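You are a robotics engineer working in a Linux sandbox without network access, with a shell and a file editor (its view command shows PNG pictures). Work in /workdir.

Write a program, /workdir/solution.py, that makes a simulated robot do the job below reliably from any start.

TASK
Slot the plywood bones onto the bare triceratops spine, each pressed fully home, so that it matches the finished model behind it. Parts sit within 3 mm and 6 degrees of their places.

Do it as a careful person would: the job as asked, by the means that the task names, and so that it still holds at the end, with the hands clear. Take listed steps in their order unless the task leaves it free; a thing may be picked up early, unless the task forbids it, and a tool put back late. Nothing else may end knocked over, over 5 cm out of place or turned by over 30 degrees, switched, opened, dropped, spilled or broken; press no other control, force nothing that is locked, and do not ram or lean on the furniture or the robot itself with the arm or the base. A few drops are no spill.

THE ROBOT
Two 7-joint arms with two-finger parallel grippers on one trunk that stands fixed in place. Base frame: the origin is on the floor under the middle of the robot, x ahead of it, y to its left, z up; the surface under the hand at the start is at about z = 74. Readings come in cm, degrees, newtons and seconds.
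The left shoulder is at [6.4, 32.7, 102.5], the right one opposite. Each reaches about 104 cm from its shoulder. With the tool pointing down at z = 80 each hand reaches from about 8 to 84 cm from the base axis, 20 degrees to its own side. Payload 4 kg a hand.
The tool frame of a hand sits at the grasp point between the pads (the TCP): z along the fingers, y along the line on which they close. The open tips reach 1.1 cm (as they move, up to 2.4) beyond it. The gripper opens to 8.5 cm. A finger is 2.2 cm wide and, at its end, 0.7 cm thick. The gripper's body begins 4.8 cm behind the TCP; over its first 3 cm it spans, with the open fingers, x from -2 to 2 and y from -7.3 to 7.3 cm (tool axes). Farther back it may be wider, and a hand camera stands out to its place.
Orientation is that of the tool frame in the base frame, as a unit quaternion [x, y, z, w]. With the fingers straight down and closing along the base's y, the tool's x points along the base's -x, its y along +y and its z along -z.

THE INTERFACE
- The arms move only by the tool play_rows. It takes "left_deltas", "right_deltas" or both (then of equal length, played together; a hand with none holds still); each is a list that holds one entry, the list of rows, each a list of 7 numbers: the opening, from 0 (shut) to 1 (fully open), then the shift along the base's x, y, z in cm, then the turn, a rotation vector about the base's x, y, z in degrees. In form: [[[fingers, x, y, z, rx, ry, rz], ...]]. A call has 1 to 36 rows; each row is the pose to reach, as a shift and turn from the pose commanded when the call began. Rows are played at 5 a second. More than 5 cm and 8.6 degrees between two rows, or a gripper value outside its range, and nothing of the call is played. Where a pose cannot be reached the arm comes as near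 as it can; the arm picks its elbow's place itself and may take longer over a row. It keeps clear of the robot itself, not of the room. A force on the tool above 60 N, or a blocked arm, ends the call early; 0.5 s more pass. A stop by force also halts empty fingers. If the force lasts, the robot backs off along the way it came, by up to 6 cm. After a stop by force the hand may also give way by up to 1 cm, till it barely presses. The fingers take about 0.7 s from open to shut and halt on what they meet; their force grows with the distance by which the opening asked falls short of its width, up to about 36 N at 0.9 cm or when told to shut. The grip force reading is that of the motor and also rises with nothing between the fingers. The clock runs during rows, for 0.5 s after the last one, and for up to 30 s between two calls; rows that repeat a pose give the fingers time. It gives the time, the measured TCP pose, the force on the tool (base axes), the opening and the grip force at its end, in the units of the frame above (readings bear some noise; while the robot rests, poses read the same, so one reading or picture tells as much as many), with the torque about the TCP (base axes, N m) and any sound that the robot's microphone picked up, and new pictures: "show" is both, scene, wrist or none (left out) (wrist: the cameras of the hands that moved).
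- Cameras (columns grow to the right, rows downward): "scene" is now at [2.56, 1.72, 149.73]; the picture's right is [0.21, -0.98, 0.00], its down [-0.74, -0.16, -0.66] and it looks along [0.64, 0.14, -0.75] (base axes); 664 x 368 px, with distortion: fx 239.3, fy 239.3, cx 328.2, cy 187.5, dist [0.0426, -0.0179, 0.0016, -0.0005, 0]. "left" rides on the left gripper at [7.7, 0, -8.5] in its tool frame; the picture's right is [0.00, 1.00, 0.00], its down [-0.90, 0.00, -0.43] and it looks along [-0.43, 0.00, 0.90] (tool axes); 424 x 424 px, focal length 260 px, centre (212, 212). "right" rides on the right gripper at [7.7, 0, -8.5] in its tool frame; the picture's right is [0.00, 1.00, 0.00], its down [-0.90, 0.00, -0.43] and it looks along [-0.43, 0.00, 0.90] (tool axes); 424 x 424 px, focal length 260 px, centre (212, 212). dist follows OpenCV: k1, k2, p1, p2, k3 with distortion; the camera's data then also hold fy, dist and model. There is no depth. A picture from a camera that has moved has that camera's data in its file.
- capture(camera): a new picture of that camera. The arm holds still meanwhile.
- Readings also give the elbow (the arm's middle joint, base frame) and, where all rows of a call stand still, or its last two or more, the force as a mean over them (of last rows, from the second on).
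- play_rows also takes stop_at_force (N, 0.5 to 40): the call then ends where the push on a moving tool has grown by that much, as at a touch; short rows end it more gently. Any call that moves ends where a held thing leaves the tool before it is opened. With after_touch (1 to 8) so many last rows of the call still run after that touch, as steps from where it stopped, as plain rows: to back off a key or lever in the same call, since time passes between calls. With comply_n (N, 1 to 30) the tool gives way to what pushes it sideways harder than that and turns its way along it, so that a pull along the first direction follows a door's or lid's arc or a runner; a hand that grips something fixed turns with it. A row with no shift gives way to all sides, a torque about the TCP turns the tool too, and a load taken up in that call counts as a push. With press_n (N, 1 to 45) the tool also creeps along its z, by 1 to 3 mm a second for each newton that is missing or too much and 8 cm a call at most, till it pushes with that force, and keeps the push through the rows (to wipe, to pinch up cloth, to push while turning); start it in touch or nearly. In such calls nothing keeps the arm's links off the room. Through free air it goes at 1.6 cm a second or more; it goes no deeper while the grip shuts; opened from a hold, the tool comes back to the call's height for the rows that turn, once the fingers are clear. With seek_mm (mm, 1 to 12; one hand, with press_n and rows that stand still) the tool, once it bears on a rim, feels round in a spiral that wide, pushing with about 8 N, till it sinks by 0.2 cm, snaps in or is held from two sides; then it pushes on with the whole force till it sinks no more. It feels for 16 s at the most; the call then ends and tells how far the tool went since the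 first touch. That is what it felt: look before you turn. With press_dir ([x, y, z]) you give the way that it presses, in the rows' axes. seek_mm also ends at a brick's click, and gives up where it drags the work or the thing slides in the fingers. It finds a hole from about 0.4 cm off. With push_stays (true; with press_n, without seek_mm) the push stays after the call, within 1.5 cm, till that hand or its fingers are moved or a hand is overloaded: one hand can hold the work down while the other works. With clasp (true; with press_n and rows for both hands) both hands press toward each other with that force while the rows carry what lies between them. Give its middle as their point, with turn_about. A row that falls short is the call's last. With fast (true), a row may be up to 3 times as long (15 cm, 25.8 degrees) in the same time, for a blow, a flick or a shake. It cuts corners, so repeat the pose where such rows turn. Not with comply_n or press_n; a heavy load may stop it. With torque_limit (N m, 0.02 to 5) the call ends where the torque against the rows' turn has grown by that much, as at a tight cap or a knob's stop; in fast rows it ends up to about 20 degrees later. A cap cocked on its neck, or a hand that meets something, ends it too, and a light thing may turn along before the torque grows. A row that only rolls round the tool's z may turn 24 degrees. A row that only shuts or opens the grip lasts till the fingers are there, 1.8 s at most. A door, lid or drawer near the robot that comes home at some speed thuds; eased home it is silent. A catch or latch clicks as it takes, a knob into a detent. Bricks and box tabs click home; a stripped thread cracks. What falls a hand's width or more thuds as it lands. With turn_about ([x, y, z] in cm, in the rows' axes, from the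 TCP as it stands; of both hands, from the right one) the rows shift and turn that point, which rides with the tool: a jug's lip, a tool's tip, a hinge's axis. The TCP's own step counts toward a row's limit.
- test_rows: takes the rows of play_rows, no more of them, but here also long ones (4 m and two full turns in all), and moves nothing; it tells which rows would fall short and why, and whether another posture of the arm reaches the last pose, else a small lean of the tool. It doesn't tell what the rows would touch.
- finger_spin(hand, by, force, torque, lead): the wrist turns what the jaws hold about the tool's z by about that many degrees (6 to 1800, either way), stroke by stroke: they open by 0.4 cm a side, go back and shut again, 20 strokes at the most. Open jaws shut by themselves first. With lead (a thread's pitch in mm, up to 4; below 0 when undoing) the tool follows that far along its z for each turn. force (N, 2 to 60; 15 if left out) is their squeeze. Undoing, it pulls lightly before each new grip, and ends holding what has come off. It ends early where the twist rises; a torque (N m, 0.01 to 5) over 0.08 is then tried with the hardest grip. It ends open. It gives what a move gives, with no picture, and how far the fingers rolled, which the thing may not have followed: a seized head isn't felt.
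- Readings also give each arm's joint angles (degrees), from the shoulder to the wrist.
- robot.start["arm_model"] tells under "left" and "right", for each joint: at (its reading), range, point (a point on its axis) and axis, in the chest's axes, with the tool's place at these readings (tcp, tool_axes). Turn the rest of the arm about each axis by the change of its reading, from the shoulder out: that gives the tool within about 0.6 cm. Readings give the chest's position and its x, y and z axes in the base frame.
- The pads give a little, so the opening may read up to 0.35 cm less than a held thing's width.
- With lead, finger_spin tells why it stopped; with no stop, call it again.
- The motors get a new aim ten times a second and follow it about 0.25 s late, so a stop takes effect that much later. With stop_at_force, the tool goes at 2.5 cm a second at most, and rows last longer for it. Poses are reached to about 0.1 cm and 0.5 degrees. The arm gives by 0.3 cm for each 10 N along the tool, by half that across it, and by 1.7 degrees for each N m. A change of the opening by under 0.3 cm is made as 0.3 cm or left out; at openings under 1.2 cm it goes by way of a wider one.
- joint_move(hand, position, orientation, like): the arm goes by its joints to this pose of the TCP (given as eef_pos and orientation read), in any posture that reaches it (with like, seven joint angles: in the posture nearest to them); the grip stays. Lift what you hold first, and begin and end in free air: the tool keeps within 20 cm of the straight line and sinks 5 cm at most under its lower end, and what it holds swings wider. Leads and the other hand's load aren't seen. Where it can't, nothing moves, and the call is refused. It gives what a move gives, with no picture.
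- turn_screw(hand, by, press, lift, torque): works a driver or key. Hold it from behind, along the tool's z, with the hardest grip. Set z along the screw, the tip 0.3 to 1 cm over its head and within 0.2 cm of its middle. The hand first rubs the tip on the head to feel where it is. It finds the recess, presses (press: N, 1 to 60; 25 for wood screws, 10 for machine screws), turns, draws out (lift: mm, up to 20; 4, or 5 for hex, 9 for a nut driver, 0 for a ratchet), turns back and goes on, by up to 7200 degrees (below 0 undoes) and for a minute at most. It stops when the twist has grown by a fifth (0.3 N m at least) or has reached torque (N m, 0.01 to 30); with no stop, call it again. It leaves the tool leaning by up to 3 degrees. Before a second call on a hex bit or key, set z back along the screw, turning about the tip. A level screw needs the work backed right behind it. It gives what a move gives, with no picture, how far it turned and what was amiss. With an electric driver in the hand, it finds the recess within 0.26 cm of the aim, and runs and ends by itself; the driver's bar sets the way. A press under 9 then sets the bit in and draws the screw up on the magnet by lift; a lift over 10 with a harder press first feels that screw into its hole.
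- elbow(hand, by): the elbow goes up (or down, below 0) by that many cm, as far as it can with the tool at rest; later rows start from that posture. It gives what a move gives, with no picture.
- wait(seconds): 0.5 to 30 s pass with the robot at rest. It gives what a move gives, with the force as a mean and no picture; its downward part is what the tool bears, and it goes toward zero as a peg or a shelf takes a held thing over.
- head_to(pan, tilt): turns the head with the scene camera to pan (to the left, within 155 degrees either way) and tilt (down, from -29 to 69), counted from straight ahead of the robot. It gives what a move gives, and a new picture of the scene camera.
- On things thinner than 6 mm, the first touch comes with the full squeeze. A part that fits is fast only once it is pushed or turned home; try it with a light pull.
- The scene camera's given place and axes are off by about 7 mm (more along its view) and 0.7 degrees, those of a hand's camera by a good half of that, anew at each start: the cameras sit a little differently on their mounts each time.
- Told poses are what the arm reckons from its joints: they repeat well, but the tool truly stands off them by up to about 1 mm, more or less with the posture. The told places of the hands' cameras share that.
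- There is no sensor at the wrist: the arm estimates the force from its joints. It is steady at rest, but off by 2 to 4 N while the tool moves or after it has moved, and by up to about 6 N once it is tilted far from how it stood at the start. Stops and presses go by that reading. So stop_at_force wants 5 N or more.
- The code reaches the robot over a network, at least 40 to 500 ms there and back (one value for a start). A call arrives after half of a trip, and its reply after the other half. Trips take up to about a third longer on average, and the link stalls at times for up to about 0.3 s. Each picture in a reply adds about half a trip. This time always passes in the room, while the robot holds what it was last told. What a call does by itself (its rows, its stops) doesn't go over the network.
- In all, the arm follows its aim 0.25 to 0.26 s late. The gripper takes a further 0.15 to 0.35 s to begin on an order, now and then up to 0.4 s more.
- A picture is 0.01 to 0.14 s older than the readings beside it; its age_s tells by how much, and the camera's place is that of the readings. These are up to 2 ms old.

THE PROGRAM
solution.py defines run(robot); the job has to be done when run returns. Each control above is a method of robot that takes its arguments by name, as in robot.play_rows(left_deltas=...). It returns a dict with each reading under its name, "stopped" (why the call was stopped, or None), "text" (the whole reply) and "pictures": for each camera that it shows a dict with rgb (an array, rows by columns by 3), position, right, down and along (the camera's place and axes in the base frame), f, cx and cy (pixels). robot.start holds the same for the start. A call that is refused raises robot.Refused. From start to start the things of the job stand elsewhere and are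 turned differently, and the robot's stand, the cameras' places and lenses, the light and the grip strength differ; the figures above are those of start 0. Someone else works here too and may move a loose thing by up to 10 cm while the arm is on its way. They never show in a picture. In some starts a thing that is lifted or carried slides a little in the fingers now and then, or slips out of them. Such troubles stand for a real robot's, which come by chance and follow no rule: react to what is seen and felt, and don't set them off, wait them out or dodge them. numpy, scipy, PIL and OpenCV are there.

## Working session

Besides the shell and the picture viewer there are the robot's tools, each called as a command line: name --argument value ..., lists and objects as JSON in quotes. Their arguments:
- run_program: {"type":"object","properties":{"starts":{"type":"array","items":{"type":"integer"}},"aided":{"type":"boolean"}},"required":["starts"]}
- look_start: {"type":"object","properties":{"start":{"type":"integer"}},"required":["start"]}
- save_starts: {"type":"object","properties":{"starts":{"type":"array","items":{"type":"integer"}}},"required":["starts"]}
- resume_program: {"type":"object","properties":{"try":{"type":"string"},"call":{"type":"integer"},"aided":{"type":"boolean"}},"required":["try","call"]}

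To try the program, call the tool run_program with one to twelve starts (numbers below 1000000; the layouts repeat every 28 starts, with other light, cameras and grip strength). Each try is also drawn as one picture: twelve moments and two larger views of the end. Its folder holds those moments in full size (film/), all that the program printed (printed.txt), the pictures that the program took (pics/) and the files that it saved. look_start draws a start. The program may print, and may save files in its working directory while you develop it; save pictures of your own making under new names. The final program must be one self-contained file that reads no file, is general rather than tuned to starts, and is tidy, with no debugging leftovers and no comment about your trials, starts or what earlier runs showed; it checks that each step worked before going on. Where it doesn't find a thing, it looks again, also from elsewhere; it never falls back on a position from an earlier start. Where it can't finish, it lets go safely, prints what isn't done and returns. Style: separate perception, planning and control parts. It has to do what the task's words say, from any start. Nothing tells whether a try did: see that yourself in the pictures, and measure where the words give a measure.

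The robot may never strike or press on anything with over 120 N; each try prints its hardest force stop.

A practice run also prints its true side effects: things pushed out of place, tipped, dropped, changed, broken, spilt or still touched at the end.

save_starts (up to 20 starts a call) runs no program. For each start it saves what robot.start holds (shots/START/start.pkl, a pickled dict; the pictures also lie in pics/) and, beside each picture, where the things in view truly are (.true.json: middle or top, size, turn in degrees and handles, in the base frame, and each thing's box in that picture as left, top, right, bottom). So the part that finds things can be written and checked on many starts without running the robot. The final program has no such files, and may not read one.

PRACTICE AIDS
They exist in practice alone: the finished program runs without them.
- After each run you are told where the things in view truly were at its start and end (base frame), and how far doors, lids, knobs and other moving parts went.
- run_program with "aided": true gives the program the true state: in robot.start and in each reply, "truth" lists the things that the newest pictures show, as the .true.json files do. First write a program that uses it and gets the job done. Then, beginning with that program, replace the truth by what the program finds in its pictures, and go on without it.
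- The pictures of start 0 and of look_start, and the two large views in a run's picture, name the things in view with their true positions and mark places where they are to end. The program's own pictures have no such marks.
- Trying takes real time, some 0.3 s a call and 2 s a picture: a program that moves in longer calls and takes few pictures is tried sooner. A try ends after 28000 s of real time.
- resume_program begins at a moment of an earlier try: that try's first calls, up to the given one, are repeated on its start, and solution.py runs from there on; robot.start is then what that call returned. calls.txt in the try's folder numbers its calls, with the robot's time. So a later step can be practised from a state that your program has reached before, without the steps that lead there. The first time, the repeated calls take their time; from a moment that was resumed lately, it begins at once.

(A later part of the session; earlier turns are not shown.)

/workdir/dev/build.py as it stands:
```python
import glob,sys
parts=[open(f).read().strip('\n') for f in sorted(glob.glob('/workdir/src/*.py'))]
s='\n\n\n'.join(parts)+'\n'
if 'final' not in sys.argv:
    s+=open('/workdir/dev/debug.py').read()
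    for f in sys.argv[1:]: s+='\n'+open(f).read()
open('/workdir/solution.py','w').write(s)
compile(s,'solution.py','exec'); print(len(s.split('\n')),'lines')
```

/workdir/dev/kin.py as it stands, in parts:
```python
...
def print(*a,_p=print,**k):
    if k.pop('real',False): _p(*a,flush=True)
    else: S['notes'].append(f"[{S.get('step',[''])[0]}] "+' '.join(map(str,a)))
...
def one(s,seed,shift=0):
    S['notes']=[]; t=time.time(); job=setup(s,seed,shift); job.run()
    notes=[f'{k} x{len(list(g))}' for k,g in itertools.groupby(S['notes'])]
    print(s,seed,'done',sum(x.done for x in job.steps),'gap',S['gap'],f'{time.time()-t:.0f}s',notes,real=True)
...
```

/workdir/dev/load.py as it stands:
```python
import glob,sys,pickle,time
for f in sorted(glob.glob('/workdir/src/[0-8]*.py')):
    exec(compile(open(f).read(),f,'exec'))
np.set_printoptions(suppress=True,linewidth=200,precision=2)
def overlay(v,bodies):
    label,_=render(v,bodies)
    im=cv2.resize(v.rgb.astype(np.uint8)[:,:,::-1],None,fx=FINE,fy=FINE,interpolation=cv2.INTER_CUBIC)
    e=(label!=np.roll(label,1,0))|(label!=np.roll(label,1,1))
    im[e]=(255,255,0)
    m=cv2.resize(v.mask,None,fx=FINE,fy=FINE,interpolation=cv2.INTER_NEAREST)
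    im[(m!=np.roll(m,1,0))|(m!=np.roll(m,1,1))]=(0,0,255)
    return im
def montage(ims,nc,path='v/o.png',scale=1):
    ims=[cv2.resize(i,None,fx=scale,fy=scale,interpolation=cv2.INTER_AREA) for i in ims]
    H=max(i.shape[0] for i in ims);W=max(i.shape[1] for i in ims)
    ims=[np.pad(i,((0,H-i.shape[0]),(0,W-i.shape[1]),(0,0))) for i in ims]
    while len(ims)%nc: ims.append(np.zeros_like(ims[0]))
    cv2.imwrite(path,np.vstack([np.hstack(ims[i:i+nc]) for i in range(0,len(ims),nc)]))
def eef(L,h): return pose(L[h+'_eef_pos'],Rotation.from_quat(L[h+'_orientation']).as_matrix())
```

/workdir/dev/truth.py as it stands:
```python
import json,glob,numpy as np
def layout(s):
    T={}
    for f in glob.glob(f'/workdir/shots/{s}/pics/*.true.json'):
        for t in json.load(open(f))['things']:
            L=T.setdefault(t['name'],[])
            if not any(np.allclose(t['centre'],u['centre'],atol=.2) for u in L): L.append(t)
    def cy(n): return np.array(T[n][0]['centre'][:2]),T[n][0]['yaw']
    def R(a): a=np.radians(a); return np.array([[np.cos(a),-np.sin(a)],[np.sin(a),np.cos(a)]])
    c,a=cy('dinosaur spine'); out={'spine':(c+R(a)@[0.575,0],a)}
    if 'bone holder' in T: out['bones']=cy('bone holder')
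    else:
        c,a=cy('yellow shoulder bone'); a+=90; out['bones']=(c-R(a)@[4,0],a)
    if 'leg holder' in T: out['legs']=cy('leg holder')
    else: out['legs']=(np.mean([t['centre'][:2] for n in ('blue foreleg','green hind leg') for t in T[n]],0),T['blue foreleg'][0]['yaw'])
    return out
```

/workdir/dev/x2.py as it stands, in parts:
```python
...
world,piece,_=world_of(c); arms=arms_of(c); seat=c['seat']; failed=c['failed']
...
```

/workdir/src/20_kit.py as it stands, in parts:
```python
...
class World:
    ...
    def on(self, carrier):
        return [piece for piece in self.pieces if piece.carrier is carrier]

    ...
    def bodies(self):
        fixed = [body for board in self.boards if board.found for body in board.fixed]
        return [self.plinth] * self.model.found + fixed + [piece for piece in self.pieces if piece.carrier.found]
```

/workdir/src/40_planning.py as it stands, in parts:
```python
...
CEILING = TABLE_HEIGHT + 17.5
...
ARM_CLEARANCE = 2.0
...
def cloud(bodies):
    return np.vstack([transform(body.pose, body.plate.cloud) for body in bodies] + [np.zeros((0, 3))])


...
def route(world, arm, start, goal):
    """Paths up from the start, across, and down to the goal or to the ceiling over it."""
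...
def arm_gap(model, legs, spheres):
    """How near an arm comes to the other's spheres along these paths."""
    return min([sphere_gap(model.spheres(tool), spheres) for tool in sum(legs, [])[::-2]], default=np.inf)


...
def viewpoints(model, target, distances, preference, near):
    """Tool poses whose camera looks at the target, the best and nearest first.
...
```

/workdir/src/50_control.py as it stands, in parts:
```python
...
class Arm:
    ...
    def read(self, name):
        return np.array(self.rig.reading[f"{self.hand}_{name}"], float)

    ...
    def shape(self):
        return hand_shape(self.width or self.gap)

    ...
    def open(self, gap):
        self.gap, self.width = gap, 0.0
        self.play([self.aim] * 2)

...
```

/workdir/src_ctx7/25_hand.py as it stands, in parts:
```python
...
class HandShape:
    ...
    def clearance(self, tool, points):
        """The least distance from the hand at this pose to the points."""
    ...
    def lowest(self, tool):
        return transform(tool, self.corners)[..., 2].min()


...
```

```bash
cd /workdir && python3 dev/build.py && head -c 300 solution.py | head -3; cat v/kin_a.txt v/kin_b.txt | sed 's/np.float64//' | grep -v "\[\]$" | cut -c1-260
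```

```text
2900 lines
"""Slots the plywood bones of a triceratops kit onto its spine, as the finished model shows them.

Lengths are in cm, angles in degrees and forces in newtons. Poses are 4 x 4 matrices.
0 0 done 10 gap ((-0.8), (4, 'foreleg')) 38s ['slide spine x1', '[4] foreleg: the grasp does not suit its seat x1', 'hand-over foreleg x2']
2 0 done 10 gap ((0.0), (2, 'hind leg')) 15s ['[2] hind leg: the grasp does not suit its seat x1', 'hand-over hind leg x2']
9 0 done 10 gap ((2.2), (8, 'short rib')) 19s ['slide spine x1']
10 0 done 10 gap ((2.8), (8, 'short rib')) 24s ['slide bone holder x1', 'slide spine x1']
14 0 done 10 gap ((2.8), (4, 'foreleg')) 48s ['slide spine x1', 'slide leg holder x1']
23 0 done 10 gap ((3.4), (2, 'hind leg')) 13s ['slide spine x1']
24 0 done 10 gap ((2.7), (2, 'hind leg')) 10s ['slide spine x1']
26 0 done 10 gap ((1.0), (3, 'hind leg')) 17s ['slide spine x1', '[3] hind leg: the grasp does not suit its seat x1', 'hand-over hind leg x2']
27 0 done 10 gap ((3.7), (2, 'hind leg')) 12s ['slide spine x1']
0 1 done 10 gap ((3.0), (2, 'hind leg')) 9s ['slide spine x1']
4 1 done 10 gap ((0.0), (3, 'hind leg')) 15s ['[3] hind leg: the grasp does not suit its seat x1', 'hand-over hind leg x2']
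7 1 done 10 gap ((-0.8), (5, 'foreleg')) 15s ['[5] foreleg: the grasp does not suit its seat x1', 'hand-over foreleg x2']
9 1 done 10 gap ((2.1), (2, 'hind leg')) 9s ['slide spine x1']
10 1 done 10 gap ((2.8), (8, 'short rib')) 16s ['slide bone holder x1', 'slide spine x1']
14 1 done 10 gap ((2.8), (4, 'foreleg')) 14s ['slide spine x1', 'slide leg holder x1']
23 1 done 10 gap ((3.3), (2, 'hind leg')) 8s ['slide spine x1']
24 1 done 10 gap ((2.7), (2, 'hind leg')) 10s ['slide spine x1']
25 1 done 10 gap ((-1.8), (4, 'foreleg')) 14s ['[4] foreleg: the grasp does not suit its seat x1', 'hand-over foreleg x2']
0 3 done 10 gap ((2.5), (5, 'foreleg')) 25s ['moved leg holder [-7.2 -4.4] x1', 'slide spine x1']
1 3 done 10 gap ((2.6), (2, 'hind leg')) 7s ['moved leg holder [ 4.1 -4.8] x1']
2 3 done 10 gap ((2.1), (5, 'foreleg')) 7s ['moved leg holder [6.5 0.6] x1']
3 3 done 10 gap ((2.9), (7, 'long rib')) 8s ['moved spine [-0.5 -5.5] x1']
4 3 done 10 gap ((-1.7), (9, 'frill')) 18s ['moved leg holder [9. 3.] x1', '[2] hind leg: the grasp does not suit its seat x1', 'hand-over hind leg x2', '[9] frill: the grasp does not suit its seat x1', 'hand-over frill x2']
5 3 done 10 gap ((-1.8), (4, 'foreleg')) 32s ['moved bone holder [-4.8  6.1] x1', '[2] hind leg: the grasp does not suit its seat x1', 'hand-over hind leg x2', '[3] hind leg: the grasp does not suit its seat x1', 'hand-over hind leg x2', '[4] foreleg: the gras
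6 3 done 10 gap ((2.5), (8, 'short rib')) 7s ['moved leg holder [ 4.5 -0.7] x1']
7 3 done 10 gap ((2.9), (2, 'hind leg')) 9s ['moved bone holder [5.5 2. ] x1']
8 3 done 10 gap ((2.3), (5, 'foreleg')) 7s ['moved leg holder [-8.5 -3.2] x1']
9 3 done 10 gap ((2.1), (3, 'hind leg')) 20s ['moved leg holder [-3.1  3. ] x1']
10 3 done 10 gap ((2.4), (5, 'foreleg')) 24s ['moved leg holder [-2.   7.8] x1', 'slide bone holder x1', 'slide spine x1']
11 3 done 10 gap ((2.7), (4, 'foreleg')) 8s ['moved bone holder [8.4 2.4] x1']
12 3 done 10 gap ((2.5), (8, 'short rib')) 7s ['moved leg holder [-5.5  4.5] x1']
13 3 done 10 gap ((-0.8), (4, 'foreleg')) 15s ['moved leg holder [ 6.4 -2.6] x1', '[4] foreleg: the grasp does not suit its seat x1', 'hand-over foreleg x2']
14 3 done 10 gap ((2.6), (8, 'short rib')) 42s ['moved leg holder [ 5.2 -1.6] x1', 'slide spine x1']
15 3 done 10 gap ((-0.8), (4, 'foreleg')) 15s ['moved bone holder [-5.8  2.4] x1', '[4] foreleg: the grasp does not suit its seat x1', 'hand-over foreleg x2']
16 3 done 10 gap ((2.0), (0, 'hip bone')) 10s ['moved spine [-8.8  2.4] x1']
17 3 done 10 gap ((3.0), (5, 'foreleg')) 8s ['moved leg holder [-5.4  2.5] x1']
18 3 done 10 gap ((2.8), (8, 'short rib')) 7s ['moved leg holder [-8.5  3.2] x1']
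19 3 done 10 gap ((2.2), (5, 'foreleg')) 7s ['moved leg holder [ 4.3 -3.7] x1']
20 3 done 10 gap ((2.6), (5, 'foreleg')) 7s ['moved leg holder [0.4 9.9] x1']
21 3 done 10 gap ((0.0), (3, 'hind leg')) 15s ['moved leg holder [ 7.7 -4.8] x1', '[3] hind leg: the grasp does not suit its seat x1', 'hand-over hind leg x2']
22 3 done 10 gap ((-0.8), (4, 'foreleg')) 14s ['moved leg holder [-6.5 -2. ] x1', '[4] foreleg: the grasp does not suit its seat x1', 'hand-over foreleg x2']
23 3 done 10 gap ((3.3), (3, 'hind leg')) 12s ['moved leg holder [-0.7 -9.6] x1', 'slide spine x1']
24 3 done 10 gap ((2.7), (2, 'hind leg')) 10s ['moved leg holder [ 0. -5.] x1', 'slide spine x1']
25 3 done 10 gap ((2.9), (5, 'foreleg')) 7s ['moved bone holder [-9.1 -3.4] x1']
26 3 done 10 gap ((1.0), (3, 'hind leg')) 18s ['moved bone holder [3.6 3.2] x1', 'slide spine x1', '[3] hind leg: the grasp does not suit its seat x1', 'hand-over hind leg x2']
27 3 done 10 gap ((3.6), (2, 'hind leg')) 11s ['moved leg holder [7.7 3.8] x1', 'slide spine x1']
0 4 done 10 gap ((3.1), (8, 'short rib')) 10s ['moved leg holder [ 9.4 -1.9] x1', 'slide spine x1']
1 4 done 10 gap ((3.2), (5, 'foreleg')) 8s ['moved leg holder [-5.9  0.3] x1']
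2 4 done 10 gap ((2.0), (5, 'foreleg')) 8s ['moved leg holder [-2.6  8.9] x1']
3 4 done 10 gap ((2.2), (8, 'short rib')) 8s ['moved leg holder [-6.9 -6.3] x1']
4 4 done 10 gap ((2.9), (2, 'hind leg')) 8s ['moved spine [-2.5 -3.5] x1']
5 4 done 10 gap ((2.2), (2, 'hind leg')) 10s ['moved leg holder [4.7 3. ] x1']
6 4 done 10 gap ((2.5), (8, 'short rib')) 7s ['moved bone holder [4. 7.] x1']
7 4 done 10 gap ((2.9), (2, 'hind leg')) 9s ['moved bone holder [-1.4  5.4] x1']
8 4 done 10 gap ((0.0), (2, 'hind leg')) 14s ['moved bone holder [ 6.6 -5.5] x1', '[2] hind leg: the grasp does not suit its seat x1', 'hand-over hind leg x2']
9 4 done 10 gap ((2.0), (2, 'hind leg')) 10s ['moved bone holder [0.4 5.1] x1', 'slide spine x1']
10 4 done 10 gap ((2.8), (8, 'short rib')) 17s ['moved leg holder [ 2.1 -4.1] x1', 'slide bone holder x1', 'slide spine x1']
11 4 done 10 gap ((3.0), (8, 'short rib')) 7s ['moved leg holder [-6.1  2.1] x1']
12 4 done 10 gap ((2.7), (5, 'foreleg')) 7s ['moved spine [-3.9 -1.8] x1']
13 4 done 10 gap ((2.2), (8, 'short rib')) 7s ['moved leg holder [-4.9  3.6] x1']
14 4 done 10 gap ((2.7), (2, 'hind leg')) 16s ['moved leg holder [-6.6  0.3] x1', 'slide spine x1']
15 4 done 10 gap ((2.8), (7, 'long rib')) 7s ['moved leg holder [-3.4 -4.3] x1']
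16 4 done 10 gap ((-0.8), (4, 'foreleg')) 17s ['moved bone holder [-6.3  4.5] x1', '[4] foreleg: the grasp does not suit its seat x1', 'hand-over foreleg x2']
17 4 done 10 gap ((2.9), (5, 'foreleg')) 7s ['moved leg holder [ 4.3 -1.5] x1']
18 4 done 10 gap ((2.8), (8, 'short rib')) 7s ['moved leg holder [-6.2 -1.7] x1']
19 4 done 10 gap ((2.1), (5, 'foreleg')) 7s ['moved bone holder [-4.8  0.9] x1']
20 4 done 10 gap ((3.0), (8, 'short rib')) 7s ['moved spine [-4.  -3.5] x1']
```

run_program --starts '[105,107,109,110,104,111]' --aided true

```text
start 105: the program ran to its end; ended at 556 s after 240 calls; force stops 0; side effects: none; picture: runs/016_start105/film.png
truly, at the start (base frame, cm): dinosaur spine middle [62.6, -4.7, 80.8], turned 99.0 degrees; middle rib middle [72.2, 29.7, 78.1], turned 180.0 degrees; long rib middle [76.6, 30.4, 78.9], turned 180.0 degrees; short rib middle [67.8, 29.7, 77.4], turned 180.0 degrees; brown hip bone middle [76.5, 20.9, 77.3], turned 180.0 degrees; green hind leg middle [66.7, -30.8, 79.6], turned -114.0 degrees; green hind leg middle [63.4, -38.1, 79.6], turned -114.0 degrees; yellow shoulder bone middle [72.1, 20.9, 77.3], turned 180.0 degrees; blue foreleg middle [62.1, -28.7, 79.3], turned -114.0 degrees; blue foreleg middle [58.9, -36.1, 79.3], turned -114.0 degrees; orange frill middle [67.7, 20.4, 77.7], turned 180.0 degrees; leg holder middle [62.8, -33.4, 74.9], turned -114.0 degrees
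truly, at the end (base frame, cm): dinosaur spine middle [62.6, -4.7, 80.8], turned 99.0 degrees; middle rib middle [63.2, -8.2, 85.4], turned -81.0 degrees; long rib middle [62.7, -5.4, 84.6], turned -81.0 degrees; short rib middle [62.3, -2.7, 85.8], turned -81.0 degrees; brown hip bone middle [63.6, -11.0, 86.1], turned -81.0 degrees; green hind leg middle [67.2, -11.2, 81.8], turned 99.0 degrees; green hind leg middle [60.3, -12.4, 81.8], turned 99.0 degrees; yellow shoulder bone middle [61.9, 0.1, 85.6], turned -81.0 degrees; blue foreleg middle [65.2, 1.6, 81.4], turned 99.0 degrees; blue foreleg middle [58.3, 0.5, 81.4], turned 99.0 degrees; orange frill middle [61.3, 3.5, 86.1], turned -81.0 degrees; leg holder middle [62.8, -33.4, 74.9], turned -114.0 degrees
done 10 CPU 75 calls 240 t 556.4

start 107: the program ran to its end; ended at 815 s after 336 calls; force stops 0; side effects: none; picture: runs/016_start107/film.png
truly, at the start (base frame, cm): dinosaur spine middle [69.1, 0.8, 80.8], turned 82.0 degrees; middle rib middle [74.9, 39.6, 78.1], turned 149.0 degrees; long rib middle [79.0, 37.9, 78.9], turned 149.0 degrees; short rib middle [71.1, 41.9, 77.4], turned 149.0 degrees; brown hip bone middle [74.1, 29.8, 77.3], turned 149.0 degrees; green hind leg middle [74.8, -28.3, 79.6], turned -111.0 degrees; green hind leg middle [71.9, -35.8, 79.6], turned -111.0 degrees; yellow shoulder bone middle [70.3, 32.1, 77.3], turned 149.0 degrees; blue foreleg middle [70.2, -26.5, 79.3], turned -111.0 degrees; blue foreleg middle [67.2, -33.9, 79.3], turned -111.0 degrees; orange frill middle [66.3, 33.9, 77.7], turned 149.0 degrees
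truly, at the end (base frame, cm): dinosaur spine middle [65.4, -0.7, 80.8], turned 62.0 degrees; middle rib middle [63.7, -3.9, 85.4], turned 62.0 degrees; long rib middle [65.0, -1.4, 84.6], turned 62.0 degrees; short rib middle [66.3, 1.1, 85.8], turned 62.0 degrees; brown hip bone middle [62.4, -6.3, 86.1], turned 62.0 degrees; green hind leg middle [65.1, -8.7, 81.8], turned 62.0 degrees; green hind leg middle [58.9, -5.5, 81.8], turned 62.0 degrees; yellow shoulder bone middle [67.7, 3.5, 85.6], turned 62.0 degrees; blue foreleg middle [71.2, 2.7, 81.4], turned 62.0 degrees; blue foreleg middle [65.0, 6.0, 81.4], turned 62.0 degrees; orange frill middle [69.3, 6.5, 86.1], turned 62.0 degrees
hip bone: the grasp does not suit its seat
frill: the piece slipped out of the left hand
done 10 CPU 108 calls 336 t 814.9

start 109: the program ran to its end; ended at 728 s after 275 calls; force stops 0; side effects: none; picture: runs/016_start109/film.png
truly, at the start (base frame, cm): dinosaur spine middle [48.3, -6.2, 80.8], turned 174.0 degrees; middle rib middle [57.1, 23.1, 78.1], turned -161.0 degrees; long rib middle [61.0, 25.2, 78.9], turned -161.0 degrees; short rib middle [52.9, 21.7, 77.4], turned -161.0 degrees; brown hip bone middle [64.1, 16.2, 77.3], turned -161.0 degrees; green hind leg middle [56.7, -32.4, 79.6], turned -90.0 degrees; green hind leg middle [56.8, -40.4, 79.6], turned -90.0 degrees; yellow shoulder bone middle [59.9, 14.7, 77.3], turned -161.0 degrees; blue foreleg middle [51.7, -32.4, 79.3], turned -90.0 degrees; blue foreleg middle [51.8, -40.4, 79.3], turned -90.0 degrees; orange frill middle [55.9, 12.9, 77.7], turned -161.0 degrees; leg holder middle [54.3, -36.4, 74.9], turned -90.0 degrees; bone holder middle [58.6, 18.5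, 74.9], turned -71.0 degrees
truly, at the end (base frame, cm): dinosaur spine middle [48.3, -6.2, 80.8], turned 174.0 degrees; middle rib middle [51.9, -6.5, 85.4], turned 174.0 degrees; long rib middle [49.1, -6.3, 84.6], turned 174.0 degrees; short rib middle [46.3, -6.0, 85.8], turned 175.0 degrees; brown hip bone middle [54.6, -6.8, 86.1], turned 174.0 degrees; green hind leg middle [55.1, -10.4, 81.8], turned 174.0 degrees; green hind leg middle [55.8, -3.5, 81.8], turned 174.0 degrees; yellow shoulder bone middle [43.5, -5.7, 85.6], turned 174.0 degrees; blue foreleg middle [42.2, -9.0, 81.4], turned 174.0 degrees; blue foreleg middle [42.9, -2.1, 81.4], turned 174.0 degrees; orange frill middle [40.1, -5.3, 86.1], turned 174.0 degrees; leg holder middle [54.2, -36.4, 74.9], turned -90.0 degrees
hind leg: there is no view of its place
hind leg: there is no view of its place
hind leg: there is no view of its place
hind leg: there is no view of its place
hind leg: there is no view of its place
hind leg: there is no view of its place
hind leg: there is no view of its place
hind leg: there is no view of its place
hind leg: there is no view of its place
done 10 CPU 127 calls 275 t 728.4

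start 110: the program ran to its end; ended at 742 s after 312 calls; force stops 0; side effects: none; picture: runs/016_start110/film.png
truly, at the start (base frame, cm): dinosaur spine middle [69.4, 3.7, 80.8], turned -153.0 degrees; middle rib middle [50.3, 35.9, 78.1], turned -143.0 degrees; long rib middle [53.4, 39.1, 78.9], turned -143.0 degrees; short rib middle [46.8, 33.2, 77.4], turned -143.0 degrees; brown hip bone middle [59.1, 31.4, 77.3], turned -143.0 degrees; green hind leg middle [63.6, -22.5, 79.6], turned -59.0 degrees; green hind leg middle [67.7, -29.3, 79.6], turned -59.0 degrees; yellow shoulder bone middle [55.6, 28.8, 77.3], turned -143.0 degrees; blue foreleg middle [59.3, -25.0, 79.3], turned -59.0 degrees; blue foreleg middle [63.4, -31.9, 79.3], turned -59.0 degrees; orange frill middle [52.4, 25.8, 77.7], turned -143.0 degrees; bone holder middle [53.2, 32.0, 74.9], turned -53.0 degrees; leg holder middle [63.5, -27.2, 74.9], turned -59.0 degrees
truly, at the end (base frame, cm): dinosaur spine middle [65.7, 1.8, 80.8], turned -152.0 degrees; middle rib middle [68.8, 3.4, 85.4], turned -152.0 degrees; long rib middle [66.3, 2.1, 84.6], turned -152.0 degrees; short rib middle [63.8, 0.8, 85.8], turned -153.0 degrees; brown hip bone middle [71.3, 4.7, 86.1], turned -152.0 degrees; green hind leg middle [73.7, 2.0, 81.8], turned -152.0 degrees; green hind leg middle [70.4, 8.2, 81.8], turned -154.0 degrees; yellow shoulder bone middle [61.4, -0.5, 85.6], turned -152.0 degrees; blue foreleg middle [62.1, -4.0, 81.4], turned -152.0 degrees; blue foreleg middle [58.9, 2.2, 81.4], turned -152.0 degrees; orange frill middle [58.3, -2.1, 86.1], turned -152.0 degrees; bone holder middle [53.1, 32.0, 74.9], turned -53.0 degrees
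hind leg: the grasp does not suit its seat
done 10 CPU 96 calls 312 t 742.2

start 104: the program ran to its end; ended at 713 s after 294 calls; force stops 0; side effects: none; picture: runs/016_start104/film.png
truly, at the start (base frame, cm): dinosaur spine middle [65.3, 0.3, 80.8], turned -102.0 degrees; middle rib middle [60.4, 37.3, 78.1], turned 154.0 degrees; long rib middle [64.7, 36.0, 78.9], turned 154.0 degrees; short rib middle [56.4, 39.2, 77.4], turned 154.0 degrees; brown hip bone middle [60.5, 27.4, 77.3], turned 154.0 degrees; green hind leg middle [76.2, -30.7, 79.6], turned -108.0 degrees; green hind leg middle [73.7, -38.3, 79.6], turned -108.0 degrees; yellow shoulder bone middle [56.6, 29.3, 77.3], turned 154.0 degrees; blue foreleg middle [71.5, -29.1, 79.3], turned -108.0 degrees; blue foreleg middle [68.9, -36.7, 79.3], turned -108.0 degrees; orange frill middle [52.4, 30.8, 77.7], turned 154.0 degrees; leg holder middle [72.6, -33.7, 74.9], turned -108.0 degrees; bone holder middle [58.3, 32.9, 74.9], turned -116.0 degrees
truly, at the end (base frame, cm): dinosaur spine middle [65.3, 0.3, 80.8], turned -102.0 degrees; middle rib middle [66.0, 3.8, 85.4], turned 78.0 degrees; long rib middle [65.4, 1.1, 84.6], turned 78.0 degrees; short rib middle [64.8, -1.7, 85.8], turned 78.0 degrees; brown hip bone middle [66.6, 6.5, 86.1], turned 78.0 degrees; green hind leg middle [63.4, 8.1, 81.8], turned -102.0 degrees; green hind leg middle [70.2, 6.6, 81.8], turned -102.0 degrees; yellow shoulder bone middle [64.2, -4.4, 85.6], turned 78.0 degrees; blue foreleg middle [60.6, -4.6, 81.4], turned -102.0 degrees; blue foreleg middle [67.5, -6.1, 81.4], turned -102.0 degrees; orange frill middle [63.5, -7.7, 86.1], turned -102.0 degrees; bone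 holder middle [58.4, 32.9, 74.9], turned -116.0 degrees
middle rib: the left arm did not get to its goal
frill: the piece slipped out of the left hand
done 10 CPU 83 calls 294 t 712.6

start 111: the program ran to its end; ended at 599 s after 257 calls; force stops 0; side effects: none; picture: runs/016_start111/film.png
truly, at the start (base frame, cm): dinosaur spine middle [68.5, 3.4, 80.8], turned 35.0 degrees; middle rib middle [67.1, 42.8, 78.1], turned -152.0 degrees; long rib middle [70.7, 45.5, 78.9], turned -152.0 degrees; short rib middle [63.2, 40.7, 77.4], turned -152.0 degrees; brown hip bone middle [75.1, 37.1, 77.3], turned -152.0 degrees; green hind leg middle [68.5, -25.9, 79.6], turned -93.0 degrees; green hind leg middle [68.1, -33.9, 79.6], turned -93.0 degrees; yellow shoulder bone middle [71.2, 35.0, 77.3], turned -152.0 degrees; blue foreleg middle [63.5, -25.7, 79.3], turned -93.0 degrees; blue foreleg middle [63.1, -33.7, 79.3], turned -93.0 degrees; orange frill middle [67.6, 32.5, 77.7], turned -152.0 degrees; bone holder middle [69.4, 38.6, 74.9], turned -62.0 degrees; leg holder middle [65.8, -29.8, 74.9], turned -93.0 degrees
truly, at the end (base frame, cm): dinosaur spine middle [65.3, 1.8, 80.8], turned 35.0 degrees; middle rib middle [62.4, -0.2, 85.4], turned -145.0 degrees; long rib middle [64.7, 1.4, 84.6], turned -144.0 degrees; short rib middle [67.0, 3.0, 85.8], turned -145.0 degrees; brown hip bone middle [60.1, -1.8, 86.1], turned -145.0 degrees; green hind leg middle [61.4, -5.2, 81.8], turned 35.0 degrees; green hind leg middle [57.4, 0.5, 81.8], turned 36.0 degrees; yellow shoulder bone middle [69.2, 4.6, 85.6], turned -145.0 degrees; blue foreleg middle [72.0, 2.3, 81.4], turned 35.0 degrees; blue foreleg middle [68.0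, 8.0, 81.4], turned 35.0 degrees; orange frill middle [72.0, 6.6, 86.1], turned -144.0 degrees
done 10 CPU 87 calls 257 t 598.6
```

```bash
cd /workdir; cat v/kin_a.txt v/kin_b.txt | sed 's/np.float64//' | grep -v "done 10" | cut -c1-300; echo; cat v/kin_a.txt v/kin_b.txt | grep -c "does not suit"; cat v/kin_a.txt v/kin_b.txt | grep -v "does not suit" | grep "\['.*\[[0-9-]\] " | cut -c1-300;  cat v/kin_a.txt v/kin_b.txt | grep "no view" | cut -c1-300; echo; grep -n "PRINT" runs/016_*/trace.txt; grep -n -B22 -A3 -m1 "TROUBLE" runs/016_start109/trace.txt | cut -c1-220
```

```text
24 4 done 9 gap ((2.9), (2, 'hind leg')) 29s ['moved spine [-6.8  4.9] x1', '[2] hind leg: there is no view of its place x9', '[2] hind leg: (would search) x2', '[2] Not done: a hind leg is not on the spine. x1']
25 5 done 9 gap ((2.0), (2, 'hind leg')) 22s ['moved bone holder [-6.8  4.3] x1', '[2] hind leg: there is no view of its place x9', '[2] hind leg: (would search) x2', '[2] Not done: a hind leg is not on the spine. x1']

26
24 4 done 9 gap (np.float64(2.9), (2, 'hind leg')) 29s ['moved spine [-6.8  4.9] x1', '[2] hind leg: there is no view of its place x9', '[2] hind leg: (would search) x2', '[2] Not done: a hind leg is not on the spine. x1']
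25 5 done 9 gap (np.float64(2.0), (2, 'hind leg')) 22s ['moved bone holder [-6.8  4.3] x1', '[2] hind leg: there is no view of its place x9', '[2] hind leg: (would search) x2', '[2] Not done: a hind leg is not on the spine. x1']
24 4 done 9 gap (np.float64(2.9), (2, 'hind leg')) 29s ['moved spine [-6.8  4.9] x1', '[2] hind leg: there is no view of its place x9', '[2] hind leg: (would search) x2', '[2] Not done: a hind leg is not on the spine. x1']
25 5 done 9 gap (np.float64(2.0), (2, 'hind leg')) 22s ['moved bone holder [-6.8  4.3] x1', '[2] hind leg: there is no view of its place x9', '[2] hind leg: (would search) x2', '[2] Not done: a hind leg is not on the spine. x1']

runs/016_start104/trace.txt:508:PRINT middle rib: the left arm did not get to its goal
runs/016_start104/trace.txt:718:PRINT frill: the piece slipped out of the left hand
runs/016_start104/trace.txt:870:PRINT done 10 CPU 83 calls 294 t 712.6
runs/016_start105/trace.txt:748:PRINT done 10 CPU 75 calls 240 t 556.4
runs/016_start107/trace.txt:167:PRINT hip bone: the grasp does not suit its seat
runs/016_start107/trace.txt:773:PRINT frill: the piece slipped out of the left hand
runs/016_start107/trace.txt:943:PRINT done 10 CPU 108 calls 336 t 814.9
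runs/016_start109/trace.txt:252:PRINT hind leg: there is no view of its place
runs/016_start109/trace.txt:264:PRINT hind leg: there is no view of its place
runs/016_start109/trace.txt:276:PRINT hind leg: there is no view of its place
runs/016_start109/trace.txt:287:PRINT hind leg: there is no view of its place
runs/016_start109/trace.txt:298:PRINT hind leg: there is no view of its place
runs/016_start109/trace.txt:310:PRINT hind leg: there is no view of its place
runs/016_start109/trace.txt:321:PRINT hind leg: there is no view of its place
runs/016_start109/trace.txt:333:PRINT hind leg: there is no view of its place
runs/016_start109/trace.txt:344:PRINT hind leg: there is no view of its place
runs/016_start109/trace.txt:906:PRINT done 10 CPU 127 calls 275 t 728.4
runs/016_start110/trace.txt:287:PRINT hind leg: the grasp does not suit its seat
runs/016_start110/trace.txt:889:PRINT done 10 CPU 96 calls 312 t 742.2
runs/016_start111/trace.txt:784:PRINT done 10 CPU 87 calls 257 t 598.6
227-> is_due  hind leg False
228-  = True cpu 0.0
229-> advance  hind leg
230-  > take  hind leg
231-    > sight  right leg holder [ 56.8 -31.4  83.2]
232-      #71 t190 r 16r [ 56.9  -31.42  95.16] F [-0.5  0.3 -0.7] gap 8.53 [-5, 32, -10, 81, 6, 68, 84] 
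233-      #72 capture {'camera': 'right'}
234-      > locate  leg holder  
235-        fit [0.73] slack [ 0.    0.    0.   -0.   -0.01 -0.  ]
236-        leg holder [ 54.28 -36.38  74.  ] -89.7 ERR [-0.02  0.02] 0.3
237-        = True cpu 0.4
238-      =  cpu 0.4
239-    > pinch  right [ 56.8 -31.3  83.2]
240-      #73 t192 r 2r [ 56.9  -31.42  95.15] F [-0.5  0.3 -0.6] gap 1.97 [-5, 32, -10, 81, 6, 68, 84] 
241-      #74 t199 r 21r [ 56.88 -31.33  83.25] F [-0.7  0.7  0.1] gap 1.97 [-3, 40, -8, 90, 7, 50, 83] 
242-      #75 t200 r 2r [ 56.87 -31.33  83.24] F [-0.8  0.6  0.1] gap 0.61 [-3, 40, -8, 90, 7, 50, 83] 
243-      = True cpu 0.0
244-    #76 t202 r 5r [ 56.8  -31.33  84.74] F [ 0.1  1.1 -0.1] gap 0.61 [-3, 39, -8, 90, 7, 52, 83] 
245-    holds hind leg right tilt 0 tool in piece [-1.11  0.    8.48] pad 7.1
246-  > hover  right hind leg
247-    #77 t207 r 23r [ 56.99 -10.59 100.03] F [-0.8  0.5 -0.1] gap 0.61 [28, 36, 10, 64, -6, 80, -25] 
248-    > watch  right hind leg
249:      TROUBLE there is no view of its place
250-    TROUBLE there is no view of its place
251-  TROUBLE there is no view of its place
252-PRINT hind leg: there is no view of its place
```

```bash
cd /workdir && for s in 107 110 104; do echo == $s; grep -n -B14 -A1 -m1 "TROUBLE" runs/016_start$s/trace.txt | cut -c1-220; done; grep -n -A26 "> plan_slide" runs/016_start111/trace.txt | head -70 | cut -c1-200
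```

```text
== 107
151-    holds hip bone left tilt 5 tool in piece [0.13 0.   6.05] pad 2.5
152-  > hover  left hip bone
153-    #43 t133 r 19r [ 35.27 -52.03 105.01] F [-0.2  0.8 -1.1] gap 8.53 [-39, 6, -7, 99, 1, 74, -1] 
154-    #44 t138 l 22r [62.37 -6.17 97.48] F [-1.5 -1.8 -1.9] gap 0.61 [32, 56, -13, 31, 11, 88, -10] 
155-    > watch  left hip bone
156-      #45 t141 r 11r [ 58.86 -22.24 100.08] F [-1.5 -1.4  1.2] gap 8.48 [-27, 26, -23, 101, -44, 45, -23] 
157-    #46 capture {'camera': 'left'}
158-    #47 capture {'camera': 'right'}
159-    > gauge  hip bone  
160-      fit [0.3  0.69] slack [ 0.01 -0.01  0.01 -0.05  0.08 -0.08]
161-      spine [65.5  -0.62 74.  ] 62.3 ERR [0.1  0.08] 0.3
162-      grip [-0.02  0.   -1.56 -0.04 -0.38  0.  ] mounted
163-      piece off seat [-0.08 -0.04  6.44  0.07 -0.25 -0.61]
164-      = True cpu 1.7
165:    TROUBLE the grasp does not suit its seat
166-  TROUBLE the grasp does not suit its seat
== 110
271-    #85 t233 r 5r [ 62.5  -20.71  84.99] F [ 0.8  0.8 -0.4] gap 0.61 [-2, 52, -15, 65, -2, 70, 114] 
272-    holds hind leg right tilt 15 tool in piece [-1.98 -0.    8.75] pad 3.0
273-  > hover  right hind leg
274-    #86 t238 r 23r [ 75.3    2.85 100.3 ] F [0.7 0.3 0.9] gap 0.61 [28, 60, 7, 20, -7, 81, 2] 
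275-    > watch  right hind leg
276-      #87 t242 l 14r [69.34 17.47 99.15] F [-0.4 -2.4 -0.6] gap 8.53 [-4, 36, -1, 82, -52, 52, -27] 
277-    #88 capture {'camera': 'right'}
278-    #89 capture {'camera': 'left'}
279-    > gauge  hind leg  
280-      fit [0.62] slack [-0.11 -0.01 -0.07  0.02 -0.07 -0.03]
281-      spine [65.41  1.71 74.  ] -152.8 ERR [-0.29 -0.09] -0.8
282-      grip [-0.29  0.01 -0.36 -0.07  4.16  0.01] mounted [-0.3  0.  -0.2] [-0. -0. -0.]
283-      piece off seat [ 0.2  -0.02 13.99 -0.12  9.64  0.6 ]
284-      = True cpu 1.0
285:    TROUBLE the grasp does not suit its seat
286-  TROUBLE the grasp does not suit its seat
== 104
491-        #172 t417 r 9r [60.47 -5.49 94.  ] F [-0.7 -0.8  0. ] gap 1.49 [18, 47, -21, 57, 15, 77, 42] 
492-      #173 capture {'camera': 'left'}
493-      > gauge_seated  foreleg 
494-        fit [0.54] slack [ 0.01 -0.01  0.01  0.05  0.04  0.02]
495-        seated [ 0.01  0.   -0.01  0.08 -0.16  0.08]
496-        = True cpu 0.8
497-      =  cpu 0.8
498-  = None cpu 4.4
499-> is_due  middle rib False
500-  = True cpu 0.0
501-> advance  middle rib
502-  > take  middle rib
503-    > sight  left bone holder [60.5 37.2 82.3]
504-      #174 t421 l 18r [54.69 22.81 96.2 ] F [1.2 0.3 2.2] gap 8.48 [-29, 89, -132, 98, 87, 110, 175] 
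505:      TROUBLE the left arm did not get to its goal
506-    TROUBLE the left arm did not get to its goal
100:    > plan_slide   
101-      spine [-3.76 -2.07  0.01] 0.2679975510215339 left [-0.42  0.   12.8 ]
102-      =  cpu 17.1
103-    > slide  spine [65.2  1.6 74. ] left [-0.4  0.  12.8]
104-      > sight  left spine [68.6  3.5 86.8]
105-        #26 t100 r 21r [ 47.02 -36.83 104.36] F [0.2 1.1 0.3] gap 8.51 [-5, 7, 1, 100, -2, 61, 25] 
106-        #27 t102 r 10r [ 35.36 -52.   105.03] F [ 0.5  0.2 -0.6] gap 8.51 [-18, 6, 16, 99, -2, 75, 2] 
107-        #28 t106 l 16r [68.73  3.47 98.75] F [-4.  -1.3  0.1] gap 8.51 [28, 58, -6, 24, 15, 94, -64] 
108-        #29 capture {'camera': 'left'}
109-        > locate  spine  
110-          fit [0.77] slack [ 0.  0. -0.  0. -0. -0.]
111-          spine [68.47  3.39 74.  ] 34.9 ERR [-0.03 -0.01] -0.1
112-          = True cpu 0.3
113-        =  cpu 0.4
114-      > pinch  left [68.6  3.5 86.8]
115-        #30 t108 l 2r [68.72  3.49 98.76] F [-3.9 -1.3  0.2] gap 2.04 [28, 58, -6, 24, 15, 94, -64] 
116-        #31 t114 l 21r [68.66  3.48 86.77] F [-1.8 -0.7 -0.8] gap 2.04 [27, 59, -6, 44, 14, 73, -69] 
117-        #32 t116 l 2r [68.67  3.48 86.79] F [-2.1 -0.6 -0.2] gap 0.59 [27, 59, -6, 44, 14, 74, -69] 
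118-        = True cpu 0.0
119-      #33 t119 l 9r [65.04  1.65 86.6 ] F [-0.5  1.   2.4] gap 0.59 [30, 56, -5, 52, 15, 70, -73] 
120-      #34 t120 l 2r [65.04  1.65 86.6 ] F [-2.4 -0.6  2.4] gap 0.59 [30, 56, -5, 52, 15, 70, -73] 
121-      #35 t121 l 2r [65.04  1.65 86.6 ] F [-2.5 -0.9  2.3] gap 2.0 [30, 56, -5, 52, 15, 70, -73] 
122-      > withdraw  left
123-        #36 t123 l 8r [64.97  1.67 94.04] F [-1.  -1.7 -0.6] gap 2.0 [30, 53, -7, 44, 15, 80, -71] 
124-      > sight  left spine [66.2  2.6 85.2]
125-        #37 t125 l 3r [66.3   2.63 97.13] F [-2.9 -0.6  1.7] gap 8.51 [29, 54, -7, 36, 15, 87, -68] 
126-        #38 capture {'camera': 'left'}
--
132:    > plan_slide   
133-    = None cpu 17.9
134-  = None cpu 34.5
135-> is_due  hip bone False
136-  = True cpu 0.0
137-> advance  hip bone
138-  > take  hip bone
139-    > sight  left bone holder [75.  36.9 80.7]
140-      #39 t129 l 16r [75.05 36.96 93.85] F [-2.4 -1.3 -0.5] gap 8.51 [-6, 66, -24, 16, 22, 99, 62] 
141-      #40 capture {'camera': 'left'}
142-      > locate  bone holder  
143-        fit [0.62] slack [-0. -0.  0.  0. -0. -0.]
144-        bone holder [69.2  38.35 74.01] -62.2 ERR [-0.2  -0.25] -0.2
145-        = True cpu 0.4
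146-      =  cpu 0.5
147-    > pinch  left [75.  36.9 80.8]
148-      #41 t131 l 2r [75.05 36.95 93.88] F [-2.5 -1.3 -0.6] gap 1.96 [-6, 66, -24, 16, 22, 99, 62] 
149-      #42 t138 l 22r [75.01 36.89 80.76] F [-3.1 -0.9 -0.3] gap 1.96 [-10, 69, -25, 36, 24, 78, 57] 
150-      #43 t139 l 2r [75.02 36.9  80.76] F [-2.4 -1.3 -0.7] gap 0.59 [-10, 69, -25, 36, 24, 78, 57] 
151-      = True cpu 0.0
152-    #44 t141 l 5r [75.09 36.9  82.27] F [-1.4 -2.   0.6] gap 0.59 [-10, 68, -25, 35, 24, 80, 57] 
153-    holds hip bone left tilt 0 tool in piece [0.   0.   6.05] pad 2.4
154-  > hover  left hip bone
155-    #45 t146 l 24r [60.11 -1.88 97.52] F [-2.  -1.4 -0.1] gap 0.59 [25, 53, -24, 39, 19, 90, 14] 
156-    > watch  left hip bone
157-      #46 t150 r 17r [ 52.23 -15.31 101.04] F [-1.   1.7  1.7] gap 8.51 [8, 15, 5, 107, -42, 46, -96] 
158-    #47 capture {'camera': 'left'}
```

```bash
cd /workdir && grep -n "^ *#[0-9]* t[0-9]* l " runs/016_start104/trace.txt | awk -F'#' '{split($2,a," "); if (a[1]>=100 && a[1]<=190) print}' | cut -c1-190; sed -n 506,530p runs/016_start104/trace.txt | cut -c1-190
```

```text
309:    #100 t263 l 9r [ 35.26  52.03 104.94] F [ 1.  -0.8  2.5] gap 8.48 [-29, 6, 5, 100, -1, 74, 1] 
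312:      #102 t273 l 21r [ 43.96  20.68 101.62] F [-0.8 -0.8  4. ] gap 8.48 [2, 1, -24, 116, 16, 42, 80] 
313:      #103 t276 l 11r [ 47.73   7.19 100.06] F [ 1.  -0.1  1.4] gap 8.48 [18, 17, -35, 110, 53, 46, 94] 
401:      #139 t348 l 7r [50.54 -2.31 97.14] F [-0.7 -0.4  3.3] gap 8.48 [34, 30, -32, 104, 76, 54, 99] 
461:      #160 t393 l 11r [49.25  8.54 97.8 ] F [ 1.9 -2.6  1.7] gap 8.48 [-41, 39, -77, 120, 43, 15, 138] 
462:      #161 t395 l 0relbow [49.25  8.54 97.79] F [1.3 0.5 3. ] gap 8.48 [-38, 32, -68, 120, 5, 12, 174] 
504:      #174 t421 l 18r [54.69 22.81 96.2 ] F [1.2 0.3 2.2] gap 8.48 [-29, 89, -132, 98, 87, 110, 175] 
513:    #175 t423 l 5r [ 54.58  22.77 104.97] F [1.2 0.  1.5] gap 8.48 [-25, 81, -140, 88, 84, 117, 176] 
514:    #176 t434 l 0rjoint_move [ 35.33  52.08 104.96] F [ 0.1 -0.8  2.5] gap 8.48 [-37, 6, -4, 99, 1, 75, 0] 
518:      #177 t436 l 9r [60.54 37.2  94.31] F [-0.1 -1.2  1.4] gap 8.48 [-4, 37, 1, 73, -1, 70, -59] 
526:      #179 t438 l 2r [60.52 37.22 94.34] F [ 0.  -1.1  1.5] gap 2.05 [-4, 37, 1, 73, -1, 70, -59] 
527:      #180 t445 l 21r [60.46 37.22 82.37] F [-0.7 -0.5  1.6] gap 2.05 [-4, 45, 2, 82, -2, 53, -59] 
528:      #181 t446 l 2r [60.44 37.25 82.41] F [-0.9  0.4  2. ] gap 0.59 [-4, 44, 2, 83, -2, 52, -59] 
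530:    #182 t448 l 5r [60.49 37.2  83.89] F [0.1 0.3 1.7] gap 0.59 [-4, 43, 2, 82, -2, 54, -59] 
534:    #184 t457 l 21r [65.96  3.76 99.14] F [-1.2  2.6  2.5] gap 0.59 [24, 58, -12, 22, 10, 100, -16] 
545:    #188 t467 l 17r [66.03  3.76 92.59] F [0.4 2.2 1.7] gap 0.59 [22, 58, -12, 36, 10, 87, -18] 
    TROUBLE the left arm did not get to its goal
  TROUBLE the left arm did not get to its goal
PRINT middle rib: the left arm did not get to its goal
> recover 
  > get_clear  left
  > get_clear  right
  > straighten  left
    #175 t423 l 5r [ 54.58  22.77 104.97] F [1.2 0.  1.5] gap 8.48 [-25, 81, -140, 88, 84, 117, 176] 
    #176 t434 l 0rjoint_move [ 35.33  52.08 104.96] F [ 0.1 -0.8  2.5] gap 8.48 [-37, 6, -4, 99, 1, 75, 0] 
> advance  middle rib
  > take  middle rib
    > sight  left bone holder [60.5 37.2 82.3]
      #177 t436 l 9r [60.54 37.2  94.31] F [-0.1 -1.2  1.4] gap 8.48 [-4, 37, 1, 73, -1, 70, -59] 
      #178 capture {'camera': 'left'}
      > locate  bone holder  
        fit [0.71] slack [ 0.  0. -0.  0.  0. -0.]
        bone holder [58.45 32.92 74.  ] -115.9 ERR [0.15 0.02] 0.1
        = True cpu 0.4
      =  cpu 0.5
    > pinch  left [60.5 37.2 82.4]
      #179 t438 l 2r [60.52 37.22 94.34] F [ 0.  -1.1  1.5] gap 2.05 [-4, 37, 1, 73, -1, 70, -59] 
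      #180 t445 l 21r [60.46 37.22 82.37] F [-0.7 -0.5  1.6] gap 2.05 [-4, 45, 2, 82, -2, 53, -59] 
      #181 t446 l 2r [60.44 37.25 82.41] F [-0.9  0.4  2. ] gap 0.59 [-4, 44, 2, 83, -2, 52, -59] 
      = True cpu 0.0
    #182 t448 l 5r [60.49 37.2  83.89] F [0.1 0.3 1.7] gap 0.59 [-4, 43, 2, 82, -2, 54, -59] 
```

```bash
cd /workdir && cat > dev/y2.py <<'EOF'
import sys
sys.argv=sys.argv[:1]; __name__='x'
exec(open('/workdir/dev/kin.py').read())
class Halt(BaseException): pass
_v=vantage
def vantage(world,arm,target,distances,preference,obstacles=()):
    r=_v(world,arm,target,distances,preference,obstacles)
    if r is None:
        things=cloud([b for b in world.bodies() if b not in world.on(arm)]); model,shape=arm.model,arm.shape
        al=viewpoints(model,target,distances,preference,arm.aim)
        low=[t for t in al if shape.lowest(t)>=CEILING and shape.clearance(t,things)>2.5]
        free=[t for t in low if all(arm_gap(model,[[t]],s)>ARM_CLEARANCE+1.5 for s in obstacles)]
        print('none',arm.hand,'at',arm.aim[:3,3],len(al),len(low),len(free),'now gap',arm_gap(model,[[arm.aim]],obstacles[0]),real=True)
        gs=[(round(arm_gap(model,route(world,arm,arm.aim,t),obstacles[0]),1),round(arm_gap(model,route(world,arm,t,model.park),obstacles[0]),1)) for t in free[:60]]
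        print([tuple(map(float,g)) for g in gs],real=True)
        if preference is anywhere: raise Halt()
    return r
for s,seed in ((25,5),(24,4)):
    try: one(s,seed,10)
    except Halt: pass
EOF
export OMP_NUM_THREADS=1 OPENBLAS_NUM_THREADS=1; python3 dev/y2.py 2>&1 | cut -c1-700; grep -n "^ *#[0-9]* t[0-9]* l " runs/016_start109/trace.txt | awk -F'#' '{split($2,a," "); if (a[1]>=55 && a[1]<=90) print}' | cut -c1-190
```

```text
none left at [43.66 -5.85 93.95] 249 249 127 now gap 2.0490602451750117
[(-0.7, 6.7), (-2.3, 6.8), (-2.0, 7.1), (-2.6, 7.0), (-2.7, 7.4), (-0.7, 8.9), (-0.9, 8.3), (-2.3, 7.9), (-4.6, 5.9), (-0.3, 9.2), (-3.0, 5.7), (-1.1, 9.5), (-1.1, 9.8), (-4.3, 5.3), (-0.0, 9.7), (-3.8, 7.8), (-2.0, 8.8), (-4.2, 8.7), (-0.6, 7.4), (-1.9, 7.7), (-1.2, 6.7), (-3.4, 4.9), (-3.1, 6.2), (-5.0, 5.3), (-0.5, 7.4), (-1.2, 9.9), (-1.6, 9.9), (-1.4, 9.8), (-4.5, 8.4), (-0.6, 8.8), (0.2, 11.1), (-3.6, 7.7), (-1.7, 10.3), (-1.5, 10.6), (-3.9, 5.5), (-2.1, 9.8), (0.3, 12.6), (0.0, 12.5), (-2.4, 10.6), (-0.3, 11.0), (0.6, 13.1), (-2.0, 11.8), (-1.2, 9.5), (-0.4, 7.8), (-2.6, 9.1), (-0.5, 13.8), (-1.6, 6.3), (-0.6, 14.2), (-3.6, 9.3), (-3.1, 11.8), (-1.6, 12.8), (-1.3, 10.6), (-0.6, 10.0),
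none left at [43.66 -5.85 93.95] 927 926 318 now gap 2.0490602451750117
[(-1.5, 9.1), (-1.3, 9.9), (-1.7, 8.8), (-4.7, 8.2), (-1.3, 9.8), (-2.0, 8.7), (-4.3, 7.6), (-5.1, 7.8), (-2.4, 7.9), (-1.2, 9.5), (0.0, 10.5), (-4.0, 7.7), (-0.2, 9.7), (0.2, 11.1), (-0.7, 15.0), (-2.4, 6.9), (-0.5, 15.9), (-0.9, 7.7), (-2.7, 6.4), (-1.0, 15.2), (-2.1, 7.1), (-2.7, 5.8), (-4.8, 4.8), (-0.3, 15.8), (-0.4, 8.1), (-1.1, 7.6), (-1.4, 14.4), (0.2, 11.4), (-3.0, 5.8), (-0.7, 8.7), (-5.2, 5.2), (-4.5, 5.2), (1.1, 15.7), (-5.5, 7.5), (0.8, 15.4), (-1.8, 12.8), (-2.0, 7.1), (-1.4, 6.8), (-0.3, 15.4), (-3.5, 4.9), (-3.1, 5.7), (0.3, 11.1), (-0.6, 7.6), (-1.3, 8.3), (-3.7, 6.6), (0.3, 14.1), (0.1, 22.5), (-1.5, 11.9), (1.3, 16.5), (0.4, 22.8), (0.5, 13.4), (-1.2, 12.9), (-2.3, 11.6), 
none left at [50.41  4.38 93.95] 247 247 101 now gap 2.883342694876486
[(-0.6, 6.8), (-1.6, 7.4), (-0.5, 8.0), (-1.7, 6.9), (-0.4, 7.8), (-0.1, 9.2), (0.1, 10.3), (-0.8, 7.8), (-0.6, 8.5), (-1.8, 7.7), (-0.3, 8.7), (0.4, 8.0), (0.3, 6.7), (0.3, 10.7), (-1.0, 10.1), (-0.5, 9.7), (-1.1, 7.4), (-0.3, 7.5), (-1.9, 7.1), (-0.3, 8.7), (0.4, 12.0), (-1.0, 9.9), (-1.7, 7.0), (-1.0, 9.6), (0.5, 12.4), (1.3, 11.6), (0.8, 13.7), (0.5, 8.5), (-0.1, 11.8), (1.2, 9.8), (0.1, 12.7), (-0.4, 9.4), (0.5, 12.5), (-1.4, 6.3), (-0.3, 8.6), (1.0, 14.8), (0.3, 12.6), (-0.4, 10.1), (0.2, 11.0), (0.5, 12.7), (1.4, 11.9), (1.2, 15.6), (-0.5, 6.8), (0.1, 9.8), (-1.8, 6.3), (-0.1, 8.0), (2.1, 14.3), (-2.8, 4.2), (2.0, 13.6), (-1.6, 6.9), (-2.1, 4.8), (1.0, 8.5), (0.4, 13.6), (1.3, 15.6), 
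none left at [50.41  4.38 93.95] 984 984 365 now gap 2.883342694876486
[(0.3, 11.8), (0.4, 11.4), (0.3, 10.8), (0.3, 11.3), (1.3, 12.6), (0.1, 10.6), (1.3, 12.3), (1.2, 12.7), (-1.1, 9.7), (0.2, 11.0), (-0.0, 9.2), (1.2, 11.1), (1.1, 12.0), (-1.1, 9.0), (0.2, 10.4), (0.1, 10.6), (1.6, 17.9), (1.6, 17.5), (-0.6, 8.4), (0.9, 12.3), (-0.6, 8.7), (1.4, 17.2), (1.6, 17.5), (-0.8, 8.6), (1.1, 11.0), (-0.2, 8.7), (2.7, 18.7), (2.7, 19.2), (0.1, 10.0), (-1.2, 9.3), (3.5, 8.6), (1.3, 16.3), (-1.0, 7.2), (-1.9, 6.5), (-0.6, 9.4), (3.4, 9.4), (1.4, 17.6), (-2.0, 7.0), (2.6, 17.1), (0.7, 11.8), (0.1, 9.8), (0.0, 11.1), (-0.1, 8.5), (3.4, 7.3), (1.0, 14.7), (-1.2, 8.5), (-1.2, 6.3), (2.7, 18.8), (1.0, 9.2), (-0.4, 7.5), (1.6, 15.3), (1.6, 15.8), (2.6, 24.7), (2.7, 24.4), (0
187:    #56 t163 l 18r [43.49 -5.72 97.49] F [-0.2  0.4  0.6] gap 0.61 [38, 35, -14, 71, 8, 74, 44] 
198:    #60 t172 l 17r [43.55 -5.67 91.77] F [0.  0.5 1.9] gap 0.61 [39, 38, -13, 77, 8, 66, 44] 
209:      #63 t177 l 16r [43.53 -5.73 89.08] F [-0.2  0.3  3.8] gap 0.61 [38, 40, -13, 80, 9, 61, 44] 
210:      #64 t178 l 2r [43.53 -5.73 89.07] F [-1.9  2.4 12.1] gap 0.61 [38, 40, -13, 80, 9, 61, 44] 
211:      #65 t179 l 2r [43.52 -5.73 89.06] F [-2.   3.9 19.9] gap 0.61 [38, 40, -12, 80, 9, 61, 43] 
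212:      #66 t180 l 2r [43.51 -5.68 88.95] F [-3.   3.8 25.4] gap 0.61 [38, 39, -12, 81, 9, 60, 43]  heard: snap
213:      #67 t182 l 6r [43.51 -5.69 88.95] F [ 0.4 -0.3  1.6] gap 0.61 [38, 39, -13, 81, 9, 60, 43] 
216:    #68 t183 l 2r [43.51 -5.68 88.94] F [-0.6  0.1  1.6] gap 1.5 [38, 39, -13, 81, 9, 60, 44] 
219:        #69 t185 l 7r [43.5  -5.73 93.94] F [-0.6  0.   0. ] gap 1.5 [38, 36, -13, 77, 8, 67, 44] 
```

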